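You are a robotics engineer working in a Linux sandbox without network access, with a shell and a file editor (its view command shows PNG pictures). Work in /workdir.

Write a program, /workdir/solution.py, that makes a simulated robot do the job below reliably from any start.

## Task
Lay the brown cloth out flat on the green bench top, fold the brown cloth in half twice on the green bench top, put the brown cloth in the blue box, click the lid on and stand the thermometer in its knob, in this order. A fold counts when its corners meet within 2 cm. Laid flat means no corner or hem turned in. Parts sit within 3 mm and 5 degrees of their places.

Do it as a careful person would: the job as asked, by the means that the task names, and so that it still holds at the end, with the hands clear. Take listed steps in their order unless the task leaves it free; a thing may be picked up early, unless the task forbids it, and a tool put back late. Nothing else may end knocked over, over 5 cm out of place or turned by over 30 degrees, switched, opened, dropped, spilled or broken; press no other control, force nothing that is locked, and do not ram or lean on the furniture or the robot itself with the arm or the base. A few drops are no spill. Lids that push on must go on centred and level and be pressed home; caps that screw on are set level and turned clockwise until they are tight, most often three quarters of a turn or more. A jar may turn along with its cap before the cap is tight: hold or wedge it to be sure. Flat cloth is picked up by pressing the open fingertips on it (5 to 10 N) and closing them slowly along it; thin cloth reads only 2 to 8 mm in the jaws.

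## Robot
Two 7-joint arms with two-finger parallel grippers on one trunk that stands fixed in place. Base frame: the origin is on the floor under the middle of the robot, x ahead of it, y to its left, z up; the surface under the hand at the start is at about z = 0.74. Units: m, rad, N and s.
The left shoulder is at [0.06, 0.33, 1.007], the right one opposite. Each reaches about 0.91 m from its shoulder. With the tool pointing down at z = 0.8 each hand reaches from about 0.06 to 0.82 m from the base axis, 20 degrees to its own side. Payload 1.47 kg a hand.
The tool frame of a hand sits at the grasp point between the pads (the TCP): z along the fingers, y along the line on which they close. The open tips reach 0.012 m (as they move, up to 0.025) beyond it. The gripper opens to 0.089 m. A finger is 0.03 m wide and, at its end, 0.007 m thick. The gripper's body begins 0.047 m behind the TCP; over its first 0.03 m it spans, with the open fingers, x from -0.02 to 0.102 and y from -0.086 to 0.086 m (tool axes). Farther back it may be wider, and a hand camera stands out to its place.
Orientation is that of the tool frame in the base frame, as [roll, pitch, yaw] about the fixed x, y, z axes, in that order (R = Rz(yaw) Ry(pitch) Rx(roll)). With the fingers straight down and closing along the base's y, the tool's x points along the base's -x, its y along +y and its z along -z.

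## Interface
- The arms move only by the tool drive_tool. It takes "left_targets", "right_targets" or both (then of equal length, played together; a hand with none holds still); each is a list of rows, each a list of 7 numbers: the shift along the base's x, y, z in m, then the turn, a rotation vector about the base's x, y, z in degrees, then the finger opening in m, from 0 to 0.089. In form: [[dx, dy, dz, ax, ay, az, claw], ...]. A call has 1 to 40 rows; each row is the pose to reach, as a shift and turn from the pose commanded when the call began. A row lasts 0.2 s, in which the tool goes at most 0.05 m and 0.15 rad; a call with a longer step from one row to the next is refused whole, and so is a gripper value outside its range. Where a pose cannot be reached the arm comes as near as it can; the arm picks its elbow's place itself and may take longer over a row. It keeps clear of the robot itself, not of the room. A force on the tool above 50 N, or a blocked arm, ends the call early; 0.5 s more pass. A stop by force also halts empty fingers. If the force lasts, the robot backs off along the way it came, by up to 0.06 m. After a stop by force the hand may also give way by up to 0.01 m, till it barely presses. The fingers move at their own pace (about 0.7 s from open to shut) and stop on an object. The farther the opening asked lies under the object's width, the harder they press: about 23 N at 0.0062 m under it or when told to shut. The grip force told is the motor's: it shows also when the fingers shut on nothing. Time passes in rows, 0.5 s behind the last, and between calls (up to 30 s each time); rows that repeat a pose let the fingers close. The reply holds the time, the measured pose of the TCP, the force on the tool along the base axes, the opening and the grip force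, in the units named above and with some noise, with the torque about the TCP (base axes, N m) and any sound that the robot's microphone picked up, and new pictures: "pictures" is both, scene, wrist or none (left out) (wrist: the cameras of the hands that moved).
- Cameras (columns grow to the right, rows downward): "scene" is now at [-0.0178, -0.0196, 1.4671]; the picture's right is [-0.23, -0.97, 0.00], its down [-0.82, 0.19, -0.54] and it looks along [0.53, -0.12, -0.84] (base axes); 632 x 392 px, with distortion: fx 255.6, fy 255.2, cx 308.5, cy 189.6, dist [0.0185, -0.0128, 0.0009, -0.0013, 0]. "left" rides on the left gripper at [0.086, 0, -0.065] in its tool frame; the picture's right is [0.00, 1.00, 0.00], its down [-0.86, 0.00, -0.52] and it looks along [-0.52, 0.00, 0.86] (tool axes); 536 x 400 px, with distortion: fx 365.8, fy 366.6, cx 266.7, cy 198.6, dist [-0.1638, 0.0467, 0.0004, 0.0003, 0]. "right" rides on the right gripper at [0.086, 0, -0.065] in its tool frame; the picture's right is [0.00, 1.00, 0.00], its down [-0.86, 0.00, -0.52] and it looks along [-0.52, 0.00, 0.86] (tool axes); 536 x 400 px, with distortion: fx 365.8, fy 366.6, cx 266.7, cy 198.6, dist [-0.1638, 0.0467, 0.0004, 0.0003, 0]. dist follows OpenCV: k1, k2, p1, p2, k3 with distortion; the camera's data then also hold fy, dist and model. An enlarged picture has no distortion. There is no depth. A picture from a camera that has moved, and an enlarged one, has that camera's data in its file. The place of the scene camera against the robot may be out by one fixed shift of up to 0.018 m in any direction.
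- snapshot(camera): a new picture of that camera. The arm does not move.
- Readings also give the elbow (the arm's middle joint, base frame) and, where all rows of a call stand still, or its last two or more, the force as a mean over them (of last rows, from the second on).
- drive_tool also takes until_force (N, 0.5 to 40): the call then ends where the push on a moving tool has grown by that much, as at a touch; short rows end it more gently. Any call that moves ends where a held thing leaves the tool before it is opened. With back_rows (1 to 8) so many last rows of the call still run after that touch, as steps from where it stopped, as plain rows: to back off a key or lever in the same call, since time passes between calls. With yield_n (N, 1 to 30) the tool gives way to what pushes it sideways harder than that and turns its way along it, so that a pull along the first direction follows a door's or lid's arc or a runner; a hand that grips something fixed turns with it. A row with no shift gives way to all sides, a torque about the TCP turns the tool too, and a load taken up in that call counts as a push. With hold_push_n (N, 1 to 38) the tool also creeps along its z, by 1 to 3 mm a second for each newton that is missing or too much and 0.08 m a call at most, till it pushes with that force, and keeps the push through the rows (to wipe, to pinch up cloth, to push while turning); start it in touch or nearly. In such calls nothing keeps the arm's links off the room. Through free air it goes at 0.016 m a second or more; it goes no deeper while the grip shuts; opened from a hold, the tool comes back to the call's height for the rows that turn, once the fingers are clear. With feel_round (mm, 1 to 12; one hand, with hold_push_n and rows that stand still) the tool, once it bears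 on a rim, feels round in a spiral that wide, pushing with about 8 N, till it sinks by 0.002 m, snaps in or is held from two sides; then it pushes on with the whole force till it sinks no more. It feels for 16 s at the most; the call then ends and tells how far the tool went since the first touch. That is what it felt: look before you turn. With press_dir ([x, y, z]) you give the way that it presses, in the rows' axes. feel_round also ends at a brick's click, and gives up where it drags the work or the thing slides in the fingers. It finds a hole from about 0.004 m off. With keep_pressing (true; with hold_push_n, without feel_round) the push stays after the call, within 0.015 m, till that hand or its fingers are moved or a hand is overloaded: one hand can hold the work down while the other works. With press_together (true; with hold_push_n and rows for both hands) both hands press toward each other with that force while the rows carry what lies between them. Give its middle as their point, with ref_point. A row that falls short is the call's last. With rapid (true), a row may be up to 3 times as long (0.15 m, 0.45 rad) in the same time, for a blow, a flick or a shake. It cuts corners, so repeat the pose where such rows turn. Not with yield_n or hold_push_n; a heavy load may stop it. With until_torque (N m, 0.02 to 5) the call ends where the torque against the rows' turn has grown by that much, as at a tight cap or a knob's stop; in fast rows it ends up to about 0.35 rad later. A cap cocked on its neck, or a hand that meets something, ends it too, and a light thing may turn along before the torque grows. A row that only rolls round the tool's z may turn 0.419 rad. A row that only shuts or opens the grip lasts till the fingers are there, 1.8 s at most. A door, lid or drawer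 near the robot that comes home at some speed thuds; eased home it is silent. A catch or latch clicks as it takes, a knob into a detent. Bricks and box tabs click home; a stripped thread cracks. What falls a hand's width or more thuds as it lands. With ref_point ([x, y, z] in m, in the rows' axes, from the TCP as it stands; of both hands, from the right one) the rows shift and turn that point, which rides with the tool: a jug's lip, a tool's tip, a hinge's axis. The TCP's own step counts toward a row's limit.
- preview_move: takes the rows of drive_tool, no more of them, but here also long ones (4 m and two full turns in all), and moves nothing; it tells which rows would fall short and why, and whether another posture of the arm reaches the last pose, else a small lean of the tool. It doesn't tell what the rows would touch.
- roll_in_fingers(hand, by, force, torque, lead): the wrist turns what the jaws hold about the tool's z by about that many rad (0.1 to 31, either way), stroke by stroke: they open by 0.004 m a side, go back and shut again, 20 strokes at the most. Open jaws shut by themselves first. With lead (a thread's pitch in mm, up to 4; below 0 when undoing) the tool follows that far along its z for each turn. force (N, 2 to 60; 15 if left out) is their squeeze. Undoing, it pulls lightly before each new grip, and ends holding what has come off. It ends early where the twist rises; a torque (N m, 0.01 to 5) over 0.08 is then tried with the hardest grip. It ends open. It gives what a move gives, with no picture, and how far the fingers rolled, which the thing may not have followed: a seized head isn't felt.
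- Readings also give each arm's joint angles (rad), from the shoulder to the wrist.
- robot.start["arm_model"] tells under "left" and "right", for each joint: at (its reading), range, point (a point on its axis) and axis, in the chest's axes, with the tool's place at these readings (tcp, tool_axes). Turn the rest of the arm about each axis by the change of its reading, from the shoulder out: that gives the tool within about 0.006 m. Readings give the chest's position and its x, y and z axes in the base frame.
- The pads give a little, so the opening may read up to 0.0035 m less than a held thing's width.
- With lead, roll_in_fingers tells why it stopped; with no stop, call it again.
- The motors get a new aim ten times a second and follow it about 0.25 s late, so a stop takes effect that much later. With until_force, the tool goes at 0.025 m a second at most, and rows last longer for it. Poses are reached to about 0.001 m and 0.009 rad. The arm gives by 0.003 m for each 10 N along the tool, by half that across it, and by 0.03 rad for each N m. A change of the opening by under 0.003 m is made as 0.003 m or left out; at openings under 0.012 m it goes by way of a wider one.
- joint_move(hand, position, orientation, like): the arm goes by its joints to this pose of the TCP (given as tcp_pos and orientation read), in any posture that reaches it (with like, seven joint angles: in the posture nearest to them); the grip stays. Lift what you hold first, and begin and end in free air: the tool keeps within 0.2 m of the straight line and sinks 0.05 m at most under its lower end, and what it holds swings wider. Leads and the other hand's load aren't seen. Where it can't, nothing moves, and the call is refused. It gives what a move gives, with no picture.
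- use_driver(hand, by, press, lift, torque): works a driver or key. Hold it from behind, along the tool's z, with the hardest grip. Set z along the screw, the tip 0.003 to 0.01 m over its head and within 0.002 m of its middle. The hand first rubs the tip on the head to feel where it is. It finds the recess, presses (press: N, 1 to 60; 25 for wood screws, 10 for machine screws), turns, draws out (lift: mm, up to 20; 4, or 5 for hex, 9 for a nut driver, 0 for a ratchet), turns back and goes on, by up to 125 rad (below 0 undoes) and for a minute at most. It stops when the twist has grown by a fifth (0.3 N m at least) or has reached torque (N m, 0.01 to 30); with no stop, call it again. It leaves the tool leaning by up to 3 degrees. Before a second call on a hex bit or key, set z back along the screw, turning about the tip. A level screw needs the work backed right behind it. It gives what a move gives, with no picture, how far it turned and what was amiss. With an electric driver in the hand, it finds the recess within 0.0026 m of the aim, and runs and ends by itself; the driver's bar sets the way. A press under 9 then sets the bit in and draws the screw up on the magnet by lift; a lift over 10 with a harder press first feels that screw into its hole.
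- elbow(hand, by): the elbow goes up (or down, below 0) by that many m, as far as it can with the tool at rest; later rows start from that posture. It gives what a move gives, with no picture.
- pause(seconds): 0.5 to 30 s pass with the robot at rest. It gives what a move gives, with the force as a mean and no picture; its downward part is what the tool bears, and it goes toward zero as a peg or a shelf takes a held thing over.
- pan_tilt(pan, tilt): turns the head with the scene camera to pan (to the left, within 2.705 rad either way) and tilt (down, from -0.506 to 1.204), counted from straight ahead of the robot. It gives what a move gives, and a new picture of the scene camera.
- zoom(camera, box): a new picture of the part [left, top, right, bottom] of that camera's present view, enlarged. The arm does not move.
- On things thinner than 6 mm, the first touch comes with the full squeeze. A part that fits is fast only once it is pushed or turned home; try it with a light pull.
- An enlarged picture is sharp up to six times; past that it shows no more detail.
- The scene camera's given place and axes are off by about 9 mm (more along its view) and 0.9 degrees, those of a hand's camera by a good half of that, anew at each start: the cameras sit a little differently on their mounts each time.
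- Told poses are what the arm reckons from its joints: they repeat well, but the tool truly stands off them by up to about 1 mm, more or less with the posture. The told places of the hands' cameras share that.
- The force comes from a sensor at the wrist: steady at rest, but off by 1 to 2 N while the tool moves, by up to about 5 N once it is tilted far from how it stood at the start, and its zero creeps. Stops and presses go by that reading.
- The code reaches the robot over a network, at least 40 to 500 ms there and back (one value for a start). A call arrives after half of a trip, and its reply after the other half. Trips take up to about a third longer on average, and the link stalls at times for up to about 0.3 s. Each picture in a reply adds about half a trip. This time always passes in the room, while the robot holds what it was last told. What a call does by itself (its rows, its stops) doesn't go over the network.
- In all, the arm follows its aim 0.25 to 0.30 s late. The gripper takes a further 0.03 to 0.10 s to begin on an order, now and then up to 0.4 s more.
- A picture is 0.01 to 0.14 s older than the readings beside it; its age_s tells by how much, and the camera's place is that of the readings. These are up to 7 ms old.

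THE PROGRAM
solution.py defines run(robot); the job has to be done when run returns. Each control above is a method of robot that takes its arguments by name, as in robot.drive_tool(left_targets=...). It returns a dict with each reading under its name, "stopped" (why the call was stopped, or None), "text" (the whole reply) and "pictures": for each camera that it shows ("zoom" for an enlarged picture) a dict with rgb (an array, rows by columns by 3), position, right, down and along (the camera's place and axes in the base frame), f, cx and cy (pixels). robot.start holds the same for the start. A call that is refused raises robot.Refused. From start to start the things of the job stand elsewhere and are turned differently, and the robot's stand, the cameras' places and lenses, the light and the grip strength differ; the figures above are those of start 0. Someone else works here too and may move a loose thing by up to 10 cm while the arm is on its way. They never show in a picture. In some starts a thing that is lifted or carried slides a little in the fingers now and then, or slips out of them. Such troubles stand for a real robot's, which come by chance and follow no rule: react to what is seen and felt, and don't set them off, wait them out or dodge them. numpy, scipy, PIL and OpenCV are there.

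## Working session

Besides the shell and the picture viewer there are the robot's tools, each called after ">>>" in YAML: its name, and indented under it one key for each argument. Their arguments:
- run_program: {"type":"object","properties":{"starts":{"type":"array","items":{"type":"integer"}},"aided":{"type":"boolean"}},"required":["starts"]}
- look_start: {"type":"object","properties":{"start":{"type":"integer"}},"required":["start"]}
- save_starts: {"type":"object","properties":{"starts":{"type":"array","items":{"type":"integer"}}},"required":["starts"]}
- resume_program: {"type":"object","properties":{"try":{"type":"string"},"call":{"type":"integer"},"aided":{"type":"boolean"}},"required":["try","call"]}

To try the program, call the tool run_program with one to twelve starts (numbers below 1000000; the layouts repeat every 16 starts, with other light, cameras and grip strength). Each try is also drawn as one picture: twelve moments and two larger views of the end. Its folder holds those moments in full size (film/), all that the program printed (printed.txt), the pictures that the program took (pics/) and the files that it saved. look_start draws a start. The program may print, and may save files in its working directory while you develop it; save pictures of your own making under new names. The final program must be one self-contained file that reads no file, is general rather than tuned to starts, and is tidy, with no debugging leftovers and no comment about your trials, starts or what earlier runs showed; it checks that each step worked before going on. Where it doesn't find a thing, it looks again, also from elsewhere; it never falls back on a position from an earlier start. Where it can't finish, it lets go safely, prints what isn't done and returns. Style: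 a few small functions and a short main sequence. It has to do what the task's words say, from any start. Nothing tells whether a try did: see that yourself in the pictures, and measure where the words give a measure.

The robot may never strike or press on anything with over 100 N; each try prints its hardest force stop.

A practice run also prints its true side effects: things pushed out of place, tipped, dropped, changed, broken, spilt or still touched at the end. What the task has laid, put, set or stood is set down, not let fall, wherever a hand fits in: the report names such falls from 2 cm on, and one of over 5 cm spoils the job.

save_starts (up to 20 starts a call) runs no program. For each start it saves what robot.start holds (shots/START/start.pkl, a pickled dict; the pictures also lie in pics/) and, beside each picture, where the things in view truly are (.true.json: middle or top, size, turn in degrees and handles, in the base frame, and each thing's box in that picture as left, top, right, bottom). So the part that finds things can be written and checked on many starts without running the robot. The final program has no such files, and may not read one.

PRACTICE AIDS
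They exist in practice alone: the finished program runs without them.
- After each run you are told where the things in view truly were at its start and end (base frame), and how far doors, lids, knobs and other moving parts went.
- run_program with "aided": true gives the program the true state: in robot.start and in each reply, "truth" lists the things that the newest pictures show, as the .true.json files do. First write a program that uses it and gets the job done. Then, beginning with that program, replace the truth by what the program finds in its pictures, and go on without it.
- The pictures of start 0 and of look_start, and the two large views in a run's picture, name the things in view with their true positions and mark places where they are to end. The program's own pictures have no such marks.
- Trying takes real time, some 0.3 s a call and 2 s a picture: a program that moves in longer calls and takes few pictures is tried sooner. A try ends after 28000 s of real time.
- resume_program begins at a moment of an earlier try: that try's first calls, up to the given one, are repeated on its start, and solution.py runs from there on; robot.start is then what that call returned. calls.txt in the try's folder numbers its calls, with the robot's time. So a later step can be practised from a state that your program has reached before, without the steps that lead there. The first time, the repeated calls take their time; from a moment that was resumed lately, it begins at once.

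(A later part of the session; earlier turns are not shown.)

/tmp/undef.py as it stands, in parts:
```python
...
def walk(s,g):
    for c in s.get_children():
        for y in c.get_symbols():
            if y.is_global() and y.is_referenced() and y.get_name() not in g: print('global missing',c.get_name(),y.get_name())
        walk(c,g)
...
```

>>> run_program:
  starts: [64,65,66,68,69,72,73,74,77,79]

```text
start 64: the program ran to its end; ended at 429 s after 222 calls; force stops 0; side effects: none; picture: runs/057_start64/film.png
truly, at the start (base frame, m): brown cloth middle [0.44, -0.105, 0.758], its own corners [[0.477, -0.031, 0.741], [0.545, -0.1, 0.742], [0.331, -0.171, 0.741], [0.345, 0.009, 0.742]], 33% lying open; green bench top top [0.6, -0.1, 0.74], turned -90.0 degrees; blue box top [0.47, -0.425, 0.798], turned -90.0 degrees; thermometer middle [0.311, 0.16, 0.76], turned 68.0 degrees; white lid middle [0.599, 0.144, 0.76], turned 70.0 degrees; blue box middle [0.47, -0.425, 0.791], turned -90.0 degrees; thermometer stand middle [0.33, 0.225, 0.758], turned -90.0 degrees
truly, at the end (base frame, m): brown cloth middle [0.477, -0.438, 0.803], its own corners [[0.546, -0.525, 0.799], [0.534, -0.515, 0.799], [0.544, -0.518, 0.817], [0.545, -0.529, 0.803]], 26% lying open; green bench top top [0.6, -0.1, 0.74], turned -90.0 degrees; blue box top [0.47, -0.425, 0.798], turned -90.0 degrees; thermometer middle [0.47, -0.425, 0.868], turned 65.0 degrees; white lid middle [0.47, -0.425, 0.854], turned 90.0 degrees; blue box middle [0.47, -0.425, 0.791], turned -90.0 degrees; thermometer stand middle [0.33, 0.225, 0.758], turned -90.0 degrees
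Done.

start 65: the program ran to its end; ended at 554 s after 245 calls; force stops 1, the hardest at 50 N; side effects: none; picture: runs/057_start65/film.png
truly, at the start (base frame, m): brown cloth middle [0.533, 0.068, 0.755], its own corners [[0.577, 0.116, 0.741], [0.644, 0.084, 0.744], [0.451, -0.044, 0.741], [0.462, 0.175, 0.742]], 37% lying open; green bench top top [0.65, 0.05, 0.74], turned -90.0 degrees; blue box top [0.52, -0.275, 0.798], turned -90.0 degrees; thermometer middle [0.434, 0.282, 0.76], turned -84.0 degrees; white lid middle [0.706, 0.415, 0.76], turned -58.0 degrees; blue box middle [0.52, -0.275, 0.791], turned -90.0 degrees; thermometer stand middle [0.386, 0.375, 0.758], turned -94.0 degrees
truly, at the end (base frame, m): brown cloth middle [0.528, -0.291, 0.802], its own corners [[0.591, -0.382, 0.799], [0.596, -0.368, 0.799], [0.593, -0.376, 0.818], [0.594, -0.381, 0.807]], 26% lying open; green bench top top [0.65, 0.05, 0.74], turned -90.0 degrees; thermometer middle [0.52, -0.275, 0.868], turned -27.0 degrees; white lid middle [0.52, -0.276, 0.854], turned -90.0 degrees; thermometer stand middle [0.386, 0.375, 0.758], turned -94.0 degrees; blue box middle [0.52, -0.276, 0.791], turned -90.0 degrees
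Trouble: a ply stays on the bench
Done.

start 66: the program ran to its end; ended at 604 s after 275 calls; force stops 0; side effects: none; picture: runs/057_start66/film.png
truly, at the start (base frame, m): brown cloth middle [0.513, -0.011, 0.757], its own corners [[0.579, 0.024, 0.741], [0.617, -0.043, 0.747], [0.4, -0.076, 0.741], [0.486, 0.124, 0.741]], 35% lying open; green bench top top [0.7, 0.05, 0.74], turned -90.0 degrees; blue box top [0.57, -0.275, 0.798], turned -90.0 degrees; thermometer middle [0.541, 0.241, 0.76], turned -147.0 degrees; white lid middle [0.756, 0.336, 0.76], turned 8.0 degrees; blue box middle [0.57, -0.275, 0.791], turned -90.0 degrees; thermometer stand middle [0.43, 0.375, 0.758], turned -90.0 degrees
truly, at the end (base frame, m): brown cloth middle [0.578, -0.275, 0.805], its own corners [[0.641, -0.354, 0.815], [0.643, -0.361, 0.807], [0.641, -0.365, 0.8], [0.636, -0.362, 0.799]], 23% lying open; green bench top top [0.7, 0.05, 0.74], turned -90.0 degrees; thermometer middle [0.57, -0.276, 0.868], turned 132.0 degrees; white lid middle [0.57, -0.275, 0.854], turned 0.0 degrees; thermometer stand middle [0.43, 0.375, 0.758], turned -90.0 degrees; blue box middle [0.57, -0.275, 0.791], turned -90.0 degrees
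Trouble: a ply stays on the bench
Done.

start 68: the program ran to its end; ended at 415 s after 211 calls; force stops 0; side effects: none; picture: runs/057_start68/film.png
truly, at the start (base frame, m): brown cloth middle [0.487, -0.035, 0.757], its own corners [[0.529, 0.016, 0.741], [0.589, -0.032, 0.741], [0.406, -0.157, 0.742], [0.424, 0.081, 0.742]], 33% lying open; green bench top top [0.6, 0.0, 0.74], turned -90.0 degrees; blue box top [0.47, -0.325, 0.798], turned -90.0 degrees; thermometer middle [0.303, 0.284, 0.768], turned 79.0 degrees; white lid middle [0.588, 0.375, 0.76], turned 116.0 degrees; thermometer stand middle [0.324, 0.321, 0.758], turned -111.0 degrees; blue box middle [0.47, -0.325, 0.791], turned -90.0 degrees
truly, at the end (base frame, m): brown cloth middle [0.476, -0.328, 0.802], its own corners [[0.539, -0.421, 0.802], [0.535, -0.414, 0.799], [0.53, -0.419, 0.811], [0.534, -0.423, 0.8]], 26% lying open; green bench top top [0.6, 0.0, 0.74], turned -90.0 degrees; thermometer middle [0.47, -0.326, 0.868], turned 18.0 degrees; white lid middle [0.47, -0.325, 0.854], turned 90.0 degrees; blue box middle [0.47, -0.325, 0.791], turned -90.0 degrees; thermometer stand middle [0.324, 0.321, 0.758], turned -111.0 degrees
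Trouble: a ply stays on the bench
Done.

start 69: the program ran to its end; ended at 499 s after 265 calls; force stops 0; side effects: none; picture: runs/057_start69/film.png
truly, at the start (base frame, m): brown cloth middle [0.443, -0.038, 0.755], its own corners [[0.5, 0.003, 0.741], [0.547, -0.057, 0.749], [0.336, -0.086, 0.741], [0.395, 0.085, 0.742]], 30% lying open; green bench top top [0.6, 0.0, 0.74], turned -90.0 degrees; blue box top [0.47, -0.325, 0.798], turned -90.0 degrees; thermometer middle [0.325, 0.114, 0.76], turned 130.0 degrees; white lid middle [0.54, 0.387, 0.76], turned 111.0 degrees; thermometer stand middle [0.309, 0.218, 0.758], turned -95.0 degrees; blue box middle [0.47, -0.325, 0.791], turned -90.0 degrees
truly, at the end (base frame, m): brown cloth middle [0.479, -0.336, 0.802], its own corners [[0.541, -0.43, 0.799], [0.52, -0.403, 0.799], [0.538, -0.423, 0.819], [0.541, -0.429, 0.809]], 26% lying open; green bench top top [0.6, 0.0, 0.74], turned -90.0 degrees; thermometer middle [0.47, -0.325, 0.868], turned 117.0 degrees; white lid middle [0.47, -0.325, 0.854], turned 90.0 degrees; blue box middle [0.47, -0.325, 0.791], turned -90.0 degrees; thermometer stand middle [0.309, 0.218, 0.758], turned -95.0 degrees
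Trouble: a move was cut short: stopped in row 6 (left hand): the held thing left the tool; the commanded pose is now the measured one
Trouble: the knob is not where it was looked for
Trouble: a move was cut short: stopped in row 12 (left hand): the held thing left the tool; the commanded pose is now the measured one
Done.

start 72: the program ran to its end; ended at 576 s after 281 calls; force stops 0; side effects: none; picture: runs/057_start72/film.png
truly, at the start (base frame, m): brown cloth middle [0.397, 0.034, 0.757], its own corners [[0.457, 0.062, 0.741], [0.497, -0.005, 0.743], [0.279, 0.01, 0.741], [0.369, 0.16, 0.742]], 31% lying open; green bench top top [0.55, 0.05, 0.74], turned -90.0 degrees; blue box top [0.42, -0.275, 0.798], turned -90.0 degrees; thermometer middle [0.298, 0.465, 0.76], turned 0.0 degrees; white lid middle [0.584, 0.379, 0.76], turned -17.0 degrees; blue box middle [0.42, -0.275, 0.791], turned -90.0 degrees; thermometer stand middle [0.28, 0.375, 0.758], turned -90.0 degrees
truly, at the end (base frame, m): green bench top top [0.55, 0.05, 0.74], turned -90.0 degrees; thermometer middle [0.42, -0.274, 0.868], turned 176.0 degrees; white lid middle [0.42, -0.275, 0.854], turned 0.0 degrees; thermometer stand middle [0.28, 0.375, 0.758], turned -90.0 degrees; blue box middle [0.42, -0.275, 0.791], turned -90.0 degrees
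Trouble: a move was cut short: stopped in row 4 (right hand): the held thing left the tool; the commanded pose is now the measured one
Trouble: a move was cut short: stopped in row 10 (left hand): the held thing left the tool; the commanded pose is now the measured one
Trouble: a move was cut short: stopped in row 5 (right hand): the held thing left the tool; the commanded pose is now the measured one
Done.

start 73: the program ran to its end; ended at 563 s after 248 calls; force stops 1, the hardest at 50 N; side effects: none; picture: runs/057_start73/film.png
truly, at the start (base frame, m): brown cloth middle [0.428, 0.004, 0.756], its own corners [[0.463, 0.061, 0.741], [0.537, 0.034, 0.744], [0.334, -0.088, 0.743], [0.336, 0.098, 0.742]], 32% lying open; green bench top top [0.6, 0.05, 0.74], turned -90.0 degrees; blue box top [0.47, -0.275, 0.798], turned -90.0 degrees; thermometer middle [0.362, 0.386, 0.768], turned -112.0 degrees; white lid middle [0.626, 0.288, 0.76], turned 164.0 degrees; blue box middle [0.47, -0.275, 0.791], turned -90.0 degrees; thermometer stand middle [0.372, 0.415, 0.758], turned -94.0 degrees
truly, at the end (base frame, m): green bench top top [0.6, 0.05, 0.74], turned -90.0 degrees; thermometer middle [0.471, -0.275, 0.868], turned -25.0 degrees; white lid middle [0.47, -0.275, 0.854], turned 180.0 degrees; thermometer stand middle [0.372, 0.415, 0.758], turned -94.0 degrees; blue box middle [0.47, -0.275, 0.791], turned -90.0 degrees
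Trouble: a ply stays on the bench
Trouble: the knob is not where it was looked for
Done.

start 74: the program ran to its end; ended at 993 s after 402 calls; force stops 0; side effects: none; picture: runs/057_start74/film.png
truly, at the start (base frame, m): brown cloth middle [0.505, 0.051, 0.755], its own corners [[0.572, 0.099, 0.743], [0.612, 0.021, 0.743], [0.38, -0.008, 0.744], [0.436, 0.173, 0.742]], 33% lying open; green bench top top [0.65, 0.05, 0.74], turned -90.0 degrees; blue box top [0.52, -0.275, 0.798], turned -90.0 degrees; thermometer middle [0.445, 0.469, 0.76], turned -170.0 degrees; white lid middle [0.701, 0.223, 0.76], turned 80.0 degrees; blue box middle [0.52, -0.275, 0.791], turned -90.0 degrees; thermometer stand middle [0.38, 0.375, 0.758], turned -90.0 degrees
truly, at the end (base frame, m): brown cloth middle [0.425, 0.179, 0.751], its own corners [[0.297, 0.221, 0.747], [0.503, 0.06, 0.747], [0.477, 0.007, 0.754], [0.308, 0.218, 0.741]], 37% lying open; green bench top top [0.65, 0.05, 0.74], turned -90.0 degrees; blue box top [0.52, -0.275, 0.798], turned -90.0 degrees; thermometer middle [0.445, 0.469, 0.76], turned -170.0 degrees; white lid middle [0.722, 0.444, 0.76], turned 81.0 degrees; thermometer stand middle [0.38, 0.375, 0.758], turned -90.0 degrees; blue box middle [0.52, -0.275, 0.791], turned -90.0 degrees
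Trouble: a ply stays on the bench
Trouble: a ply stays on the bench
Trouble: a ply stays on the bench
Trouble: the cloth does not come out neat
Trouble: the cloth does not come out neat
Not done: folding and packing the cloth; clicking the lid on; standing the thermometer in the knob

start 77: the program ran to its end; ended at 576 s after 262 calls; force stops 0; side effects: none; picture: runs/057_start77/film.png
truly, at the start (base frame, m): brown cloth middle [0.411, 0.014, 0.757], its own corners [[0.463, 0.066, 0.741], [0.521, 0.007, 0.744], [0.296, -0.057, 0.741], [0.404, 0.133, 0.742]], 33% lying open; green bench top top [0.55, 0.0, 0.74], turned -90.0 degrees; blue box top [0.42, -0.325, 0.798], turned -90.0 degrees; thermometer middle [0.254, 0.176, 0.76], turned -153.0 degrees; white lid middle [0.499, 0.33, 0.76], turned -118.0 degrees; blue box middle [0.42, -0.325, 0.791], turned -90.0 degrees; thermometer stand middle [0.28, 0.325, 0.758], turned -90.0 degrees
truly, at the end (base frame, m): green bench top top [0.55, 0.0, 0.74], turned -90.0 degrees; thermometer middle [0.421, -0.324, 0.868], turned 122.0 degrees; white lid middle [0.42, -0.325, 0.854], turned -90.0 degrees; blue box middle [0.42, -0.325, 0.791], turned -90.0 degrees; thermometer stand middle [0.28, 0.325, 0.758], turned -90.0 degrees
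Trouble: the knob is not where it was looked for
Done.

start 79: the program ran to its end; ended at 927 s after 422 calls; force stops 0; side effects: none; picture: runs/057_start79/film.png
truly, at the start (base frame, m): brown cloth middle [0.506, -0.069, 0.756], its own corners [[0.539, -0.022, 0.741], [0.604, -0.048, 0.746], [0.454, -0.176, 0.741], [0.43, 0.028, 0.742]], 26% lying open; green bench top top [0.65, -0.05, 0.74], turned -90.0 degrees; blue box top [0.52, -0.375, 0.798], turned -90.0 degrees; thermometer middle [0.334, 0.334, 0.752], turned 69.0 degrees; white lid middle [0.672, 0.248, 0.76], turned 156.0 degrees; blue box middle [0.52, -0.375, 0.791], turned -90.0 degrees; thermometer stand middle [0.382, 0.283, 0.758], turned -93.0 degrees
truly, at the end (base frame, m): brown cloth middle [0.502, -0.037, 0.743], its own corners [[0.653, 0.126, 0.746], [0.646, -0.183, 0.748], [0.353, -0.127, 0.741], [0.337, 0.102, 0.749]], 83% lying open; green bench top top [0.65, -0.05, 0.74], turned -90.0 degrees; blue box top [0.52, -0.375, 0.798], turned -90.0 degrees; thermometer middle [0.334, 0.334, 0.752], turned 69.0 degrees; white lid middle [0.673, 0.347, 0.76], turned -179.0 degrees; blue box middle [0.52, -0.375, 0.791], turned -90.0 degrees; thermometer stand middle [0.382, 0.283, 0.758], turned -93.0 degrees
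Trouble: the cloth does not come out neat
Trouble: the cloth does not come out neat
Not done: folding and packing the cloth; clicking the lid on; standing the thermometer in the knob
```

```bash
cd /workdir; ls runs/057_start69 runs/057_start69/film; ls runs/057_start69/pics | tail -40 | tr '\n' ' '; grep -n "zoom\|snapshot" runs/057_start69/calls.txt | tail -24 | cut -c1-120; sed -n '/^def stagger/,/^def /p;/^def see_cloth/,/^def /p' solution.py; grep -n -i "force\|stopp" runs/057_start65/calls.txt runs/057_start73/calls.txt | grep -i "50 N\|above\|stopped" | cut -c1-220 | head
```

```text
runs/057_start69:
calls.txt
film
film.png
pics
printed.txt
solution.py

runs/057_start69/film:
00_0s.png
01_28s.png
02_56s.png
03_95s.png
04_149s.png
05_231s.png
06_268s.png
07_313s.png
08_334s.png
09_414s.png
10_461s.png
11_499s.png
219_zoom.json 219_zoom.png 220_scene.json 220_scene.png 221_zoom.json 221_zoom.png 223_right.json 223_right.png 227_scene.json 227_scene.png 228_zoom.json 228_zoom.png 236_scene.json 236_scene.png 237_left.json 237_left.png 238_left.json 238_left.png 240_left.json 240_left.png 257_scene.json 257_scene.png 258_right.json 258_right.png 259_right.json 259_right.png 261_right.json 261_right.png 281_scene.json 281_scene.png 282_right.json 282_right.png 283_right.json 283_right.png 285_right.json 285_right.png 289_right.json 289_right.png 297_right.json 297_right.png 144:144 267.4 s zoom
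145:145 267.6 s snapshot
146:146 267.7 s zoom
148:148 271.4 s snapshot
164:164 311.2 s snapshot
165:165 311.3 s zoom
167:167 312.4 s snapshot
168:168 312.5 s zoom
169:169 312.7 s snapshot
170:170 312.8 s zoom
171:171 312.9 s snapshot
172:172 313.1 s zoom
173:173 313.2 s snapshot
184:184 334.4 s snapshot
185:185 334.6 s zoom
189:189 343.9 s snapshot
190:190 344.1 s zoom
191:191 344.2 s snapshot
192:192 344.4 s zoom
198:198 356.9 s snapshot
199:199 357.0 s zoom
207:207 369.7 s snapshot
226:226 414.0 s snapshot
248:248 460.9 s snapshot
def stagger(cloth):
    """How far from the packet's open corner, the near right one, the hems of its plies show; 1 if one lies across it."""
    k = np.argmin(cloth.corners.sum(1))
    edges = np.array([unit(cloth.corners[k + other] - cloth.corners[k]) for other in (-3, -1)])
    grid = cloth.corners[k] + np.mgrid[:160, :160].reshape(2, -1).T @ edges / 1000
    where = cloth.view.pixels(np.column_stack([grid, np.full(len(grid), BENCH + 0.002)])).reshape(160, 160, 2)
    shade = np.log(cv2.GaussianBlur(cloth.view.rgb[..., 0].astype(np.float32), (0, 0), 0.8) + 4)
    shade = cv2.remap(shade, np.float32(where), None, cv2.INTER_LINEAR)
    seams = cv2.GaussianBlur(shade, (0, 0), 0.5) - cv2.GaussianBlur(shade, (0, 0), 1.6)
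    profiles = abs(cv2.blur(seams, (7, 1)))[:50, 14:28].mean(1), abs(cv2.blur(seams, (1, 7)))[28:45, :35].mean(0)
    if (cv2.blur(abs(seams), (4, 4))[32:140, 20:140] > 0.035).sum() > 150:
        return 1.0
    return np.hypot(*(np.flatnonzero(np.r_[1, profile] > 0.03).max() for profile in profiles)) / 1000


def inside(cloth, point):
def see_cloth(rig, world):
    """The cloth's shape in an enlarged scene picture, with the share of it that shows in the box."""
    def find(scene):
        brown = scene.mask("brown") & grown(scene.region([at(p, BENCH) for p in world.bench]), 8)
        points = scene.on_plane(largest(brown, 100, "cloth"), BENCH)
        view = rig.zoom(scene, [at(p, BENCH) for d in range(0, 360, 90) for p in points + 0.025 * direction(d)])
        brown = grown(view.mask("brown"), -2) & view.region([at(p, BENCH) for p in points])
        boxed = (brown & view.region(slab(world.box, 0.222, BENCH + BOX_RIM))).sum() / (brown.sum() + 1)
        line = cloth_outline(view, BENCH + (BOX_FILL + 0.004) * (boxed > 0.5))
        return SimpleNamespace(**vars(shape_of(view, line)), boxed=boxed)

    cloth = search(rig, find)
    return cloth


def footprint(pose):
```

View /workdir/runs/057_start69/film.png

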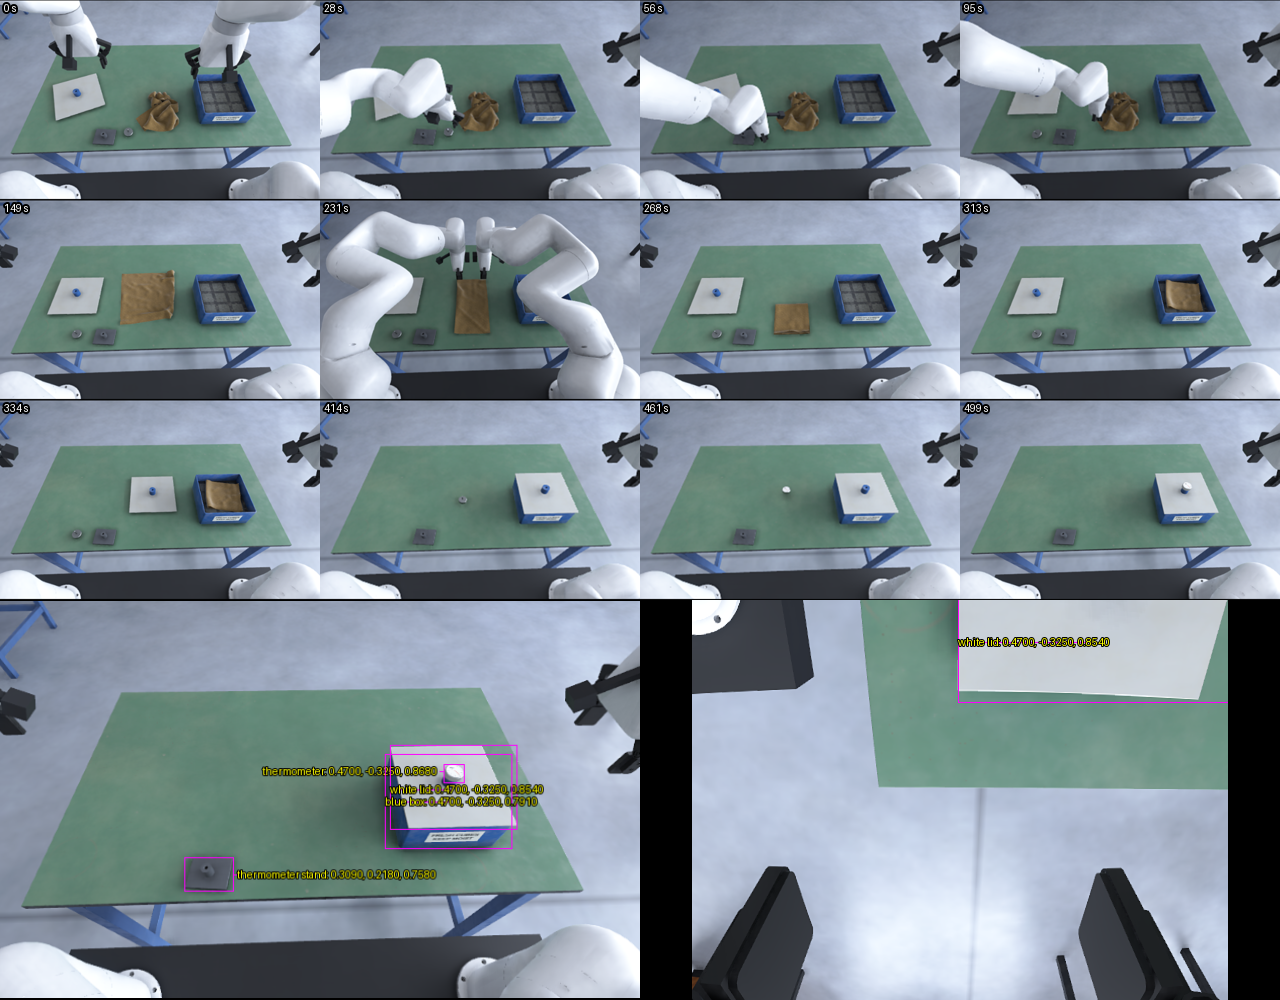

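```bash
cd /workdir; cat > /tmp/m57.py <<'EOF'
import glob,cv2,numpy as np,sys
rows=[]
for s in sys.argv[2:]:
    fs=sorted(glob.glob(f'runs/057_start{s}/pics/*_zoom.png'))
    keep=[]
    for f in fs:
        im=cv2.imread(f); hsv=cv2.cvtColor(im,cv2.COLOR_BGR2HSV)
        b=((hsv[...,0]>5)&(hsv[...,0]<28)&(hsv[...,1]>60)).mean()
        blue=((hsv[...,0]>100)&(hsv[...,0]<125)&(hsv[...,1]>140)).mean()
        if b>0.22: keep.append((f,im,blue))
    first=[i for i,k in enumerate(keep) if k[2]>0.08]
    # last run of boxed pictures
    j=len(keep)-1
    while j>0 and keep[j-1][2]>0.08: j-=1
    sel=keep[max(0,j-3):j+1]
    ims=[]
    for f,im,_ in sel:
        h,w=im.shape[:2]; sc=min(440/w,330/h); im=cv2.resize(im,None,fx=sc,fy=sc,interpolation=cv2.INTER_AREA)
        c=np.zeros((330,440,3),np.uint8); c[:im.shape[0],:im.shape[1]]=im
        cv2.putText(c,s+' '+f.split('/')[-1][:3],(4,18),0,0.6,(255,255,255),2); ims.append(c)
    while len(ims)<4: ims.append(np.zeros((330,440,3),np.uint8))
    rows.append(np.hstack(ims))
cv2.imwrite(sys.argv[1],np.vstack(rows))
EOF
python3 /tmp/m57.py pics/r57a.png 69 72 73 77; python3 /tmp/m57.py pics/r57b.png 64 65 66 68; sed -n 1,4p runs/057_start65/calls.txt; grep -v "zoom$\|snapshot$\|drive_tool$\|preview_move$\|joint_move$" runs/057_start65/calls.txt runs/057_start73/calls.txt | head -12 | cut -c1-250
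```

```text
1 5.1 s joint_move
2 7.4 s joint_move
3 7.8 s snapshot
4 8.3 s snapshot
```

View /workdir/pics/r57a.png

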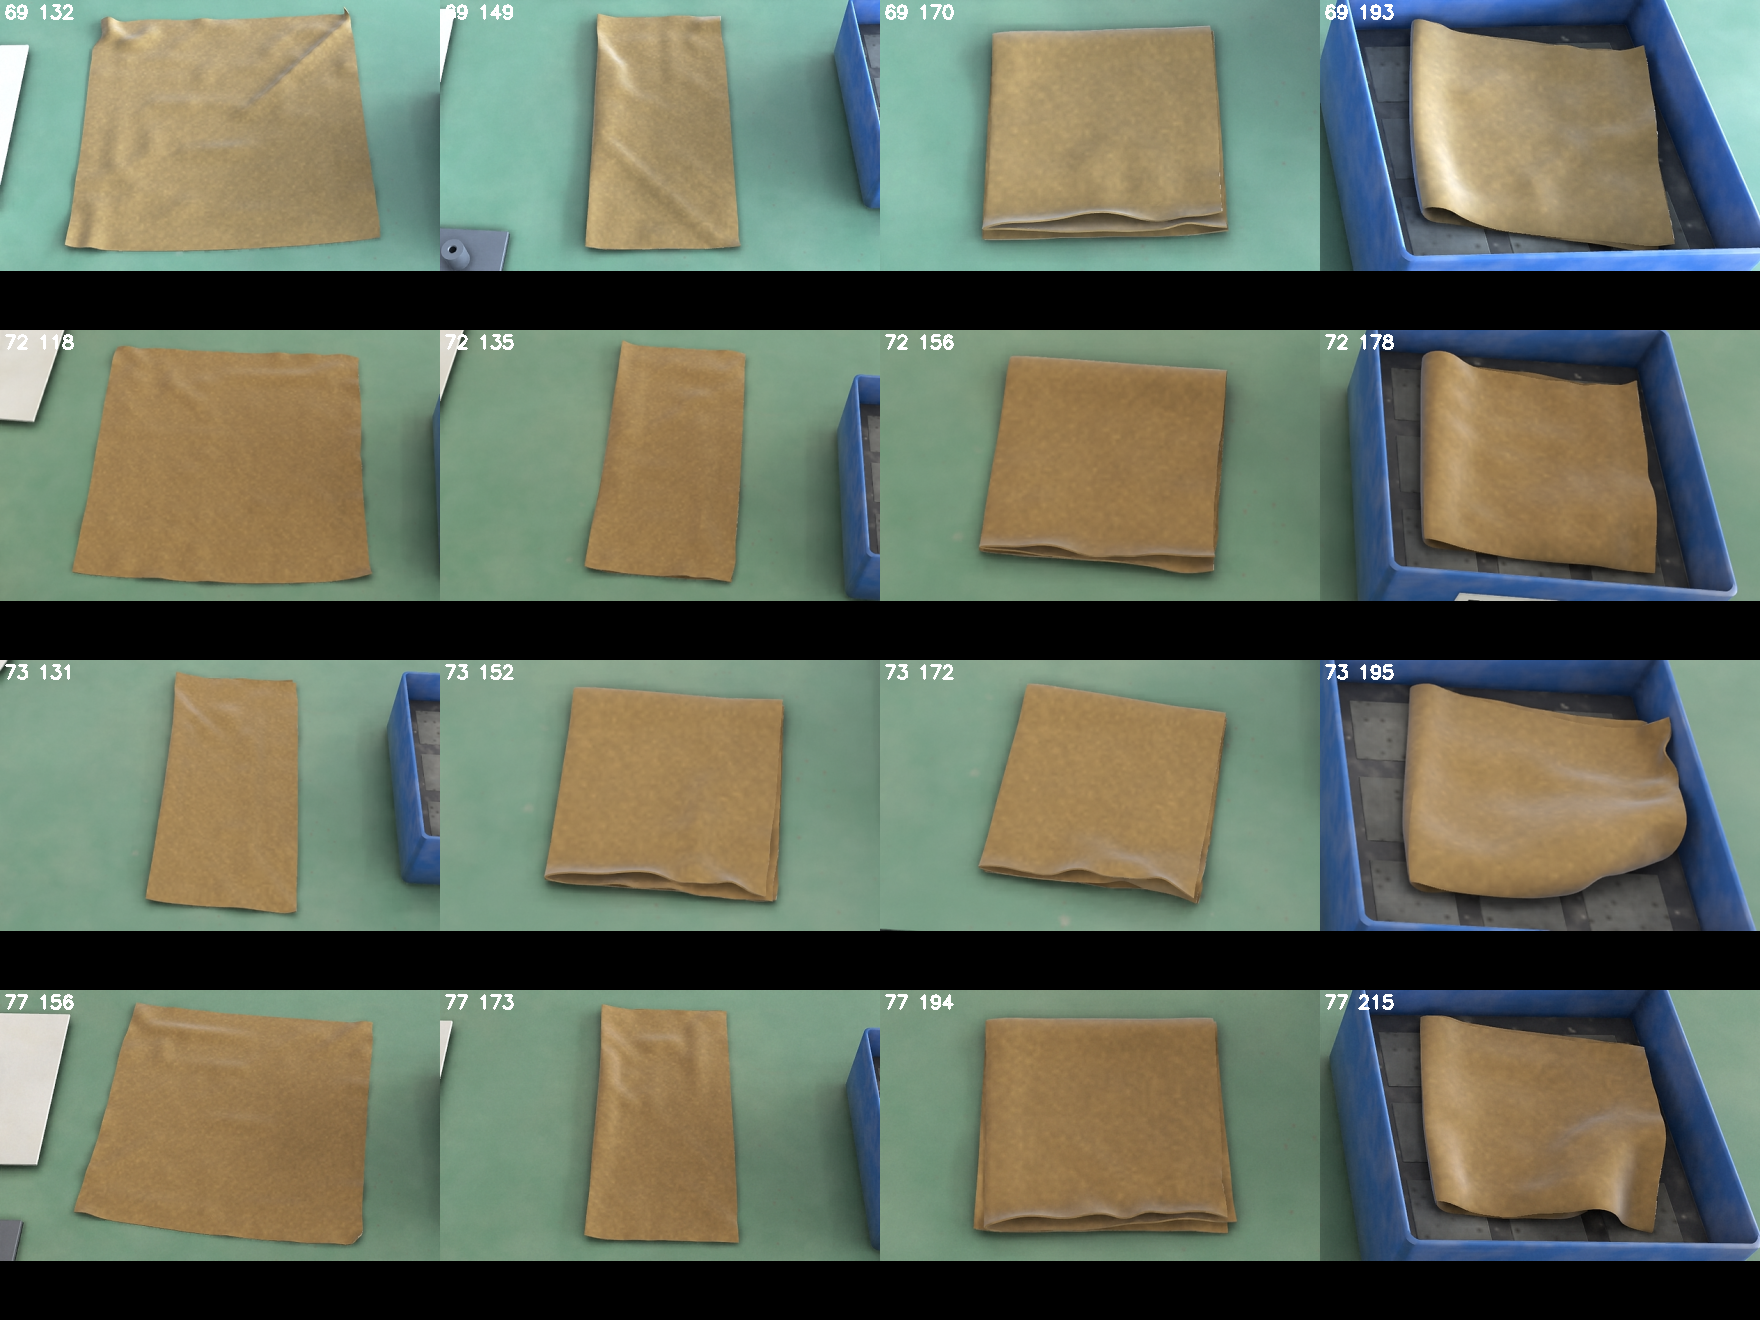

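View /workdir/pics/r57b.png

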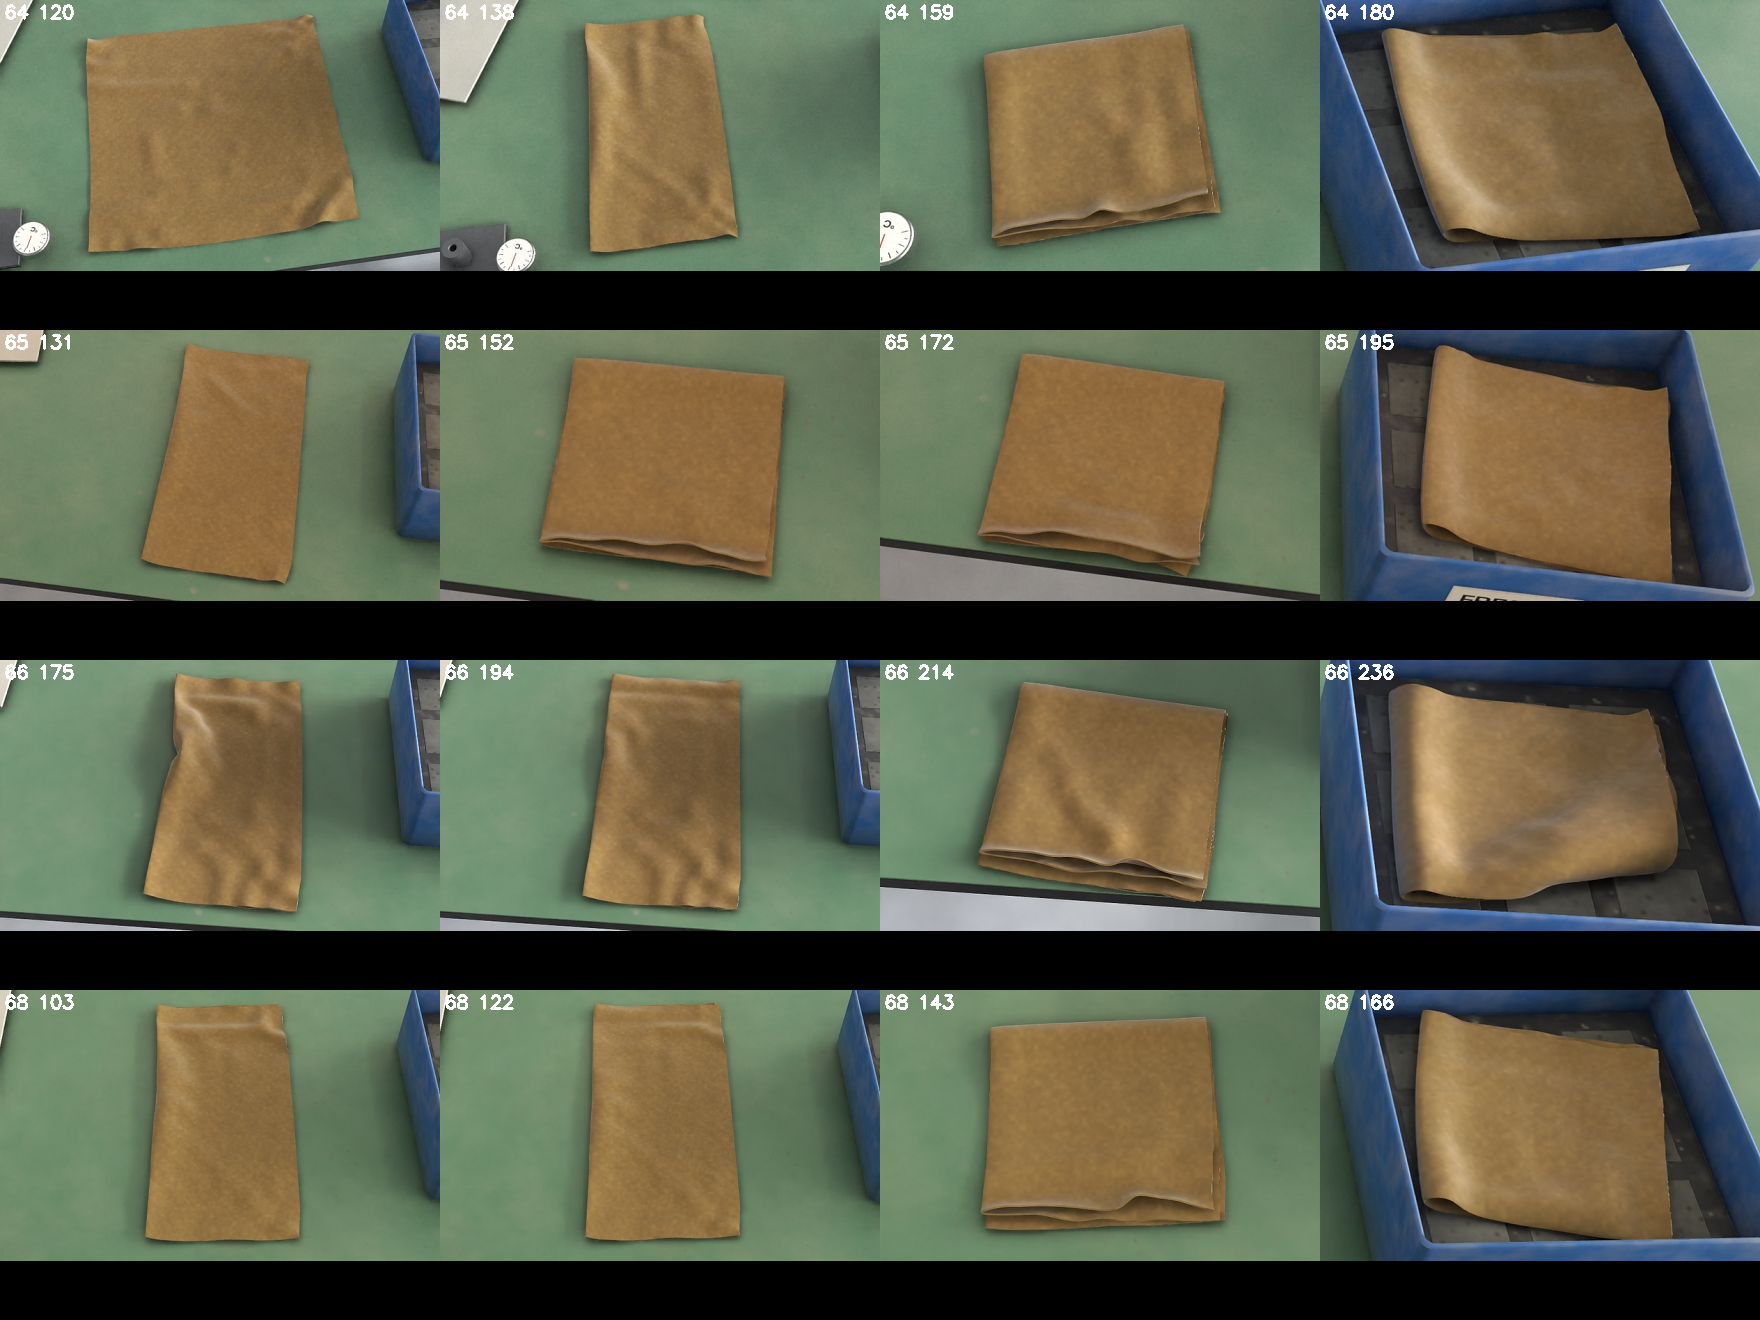

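```bash
cd /workdir; cat > /tmp/f57.py <<'EOF'
import glob,cv2,numpy as np
rows=[]
for s in (74,79):
    ims=[]
    for f in sorted(glob.glob(f'runs/057_start{s}/pics/*_zoom.png')):
        im=cv2.imread(f); hsv=cv2.cvtColor(im,cv2.COLOR_BGR2HSV)
        if ((hsv[...,0]>5)&(hsv[...,0]<28)&(hsv[...,1]>60)).mean()>0.15:
            c=cv2.resize(im,(220,140),interpolation=cv2.INTER_AREA); cv2.putText(c,f"{s} {f.split('/')[-1][:3]}",(2,14),0,0.45,(255,255,255),1); ims.append(c)
    ims=ims[:21]
    while len(ims)%7: ims.append(np.zeros((140,220,3),np.uint8))
    rows+=[np.hstack(ims[i:i+7]) for i in range(0,len(ims),7)]
cv2.imwrite('pics/r57c.png',np.vstack(rows))
EOF
python3 /tmp/f57.py; grep -n "#" solution.py | cut -c1-170; grep -n -i "trial\|earlier run\|start [0-9]\|debug\|todo" solution.py; awk 'length>150' solution.py | wc -l; python3 - <<'EOF'
import ast,re
s=open('/workdir/solution.py').read(); t=ast.parse(s)
for f in ast.walk(t):
    if isinstance(f,ast.FunctionDef):
        st={n.id for n in ast.walk(f) if isinstance(n,ast.Name) and isinstance(n.ctx,ast.Store)}
        ld={n.id for n in ast.walk(f) if isinstance(n,ast.Name) and isinstance(n.ctx,ast.Load)}
        args={a.arg for a in f.args.args}
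        u=(st|args)-ld-{'_','self'}
        if u: print(f.name,f.lineno,u)
for m in re.finditer(r"^( +)(\w+) = .*\n\1return \2\n",s,flags=re.M): print(m[0])
EOF
```

```text
18:SIDE = {"left": 1, "right": -1}          # the sign of y on each hand's own side
54:# ------------------------------------------------------------------ motion
218:# ------------------------------------------------------------------ pictures
362:# ------------------------------------------------------------------ the cloth's outline
365:FULL = 0.325           # the side of the flat cloth's outline
480:# ------------------------------------------------------------------ finding the things
610:# ------------------------------------------------------------------ handling the cloth
613:TIP = 0.025            # how far nearly shut fingertips reach beyond the TCP
826:# ------------------------------------------------------------------ spreading and folding
1097:# ------------------------------------------------------------------ taking and setting down rigid things
1149:# ------------------------------------------------------------------ the lid
1152:SEATED = BENCH + BOX_RIM - LID_PLUG      # the height of the lid's foot on the closed box
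1235:# ------------------------------------------------------------------ the thermometer
1237:DIAL, STEM_END = 0.04, 0.033      # the dial's width; from the dial's middle to the stem's end
1240:FLANK = [(-0.007, 0.0188), (0.007, 0.018), (STEM_END, 0.002)]     # its sides mirror the bench and look narrower
1241:# For each tilt of the stem from straight down in which it can rest: the height of the dial's middle, and what shows.
1398:# ------------------------------------------------------------------ the job
1442:PATIENCE = 2400        # seconds on the clock after which the cloth is not spread again
0
click_home 1198 {'depth'}
    cloth = search(rig, find)
    return cloth
```

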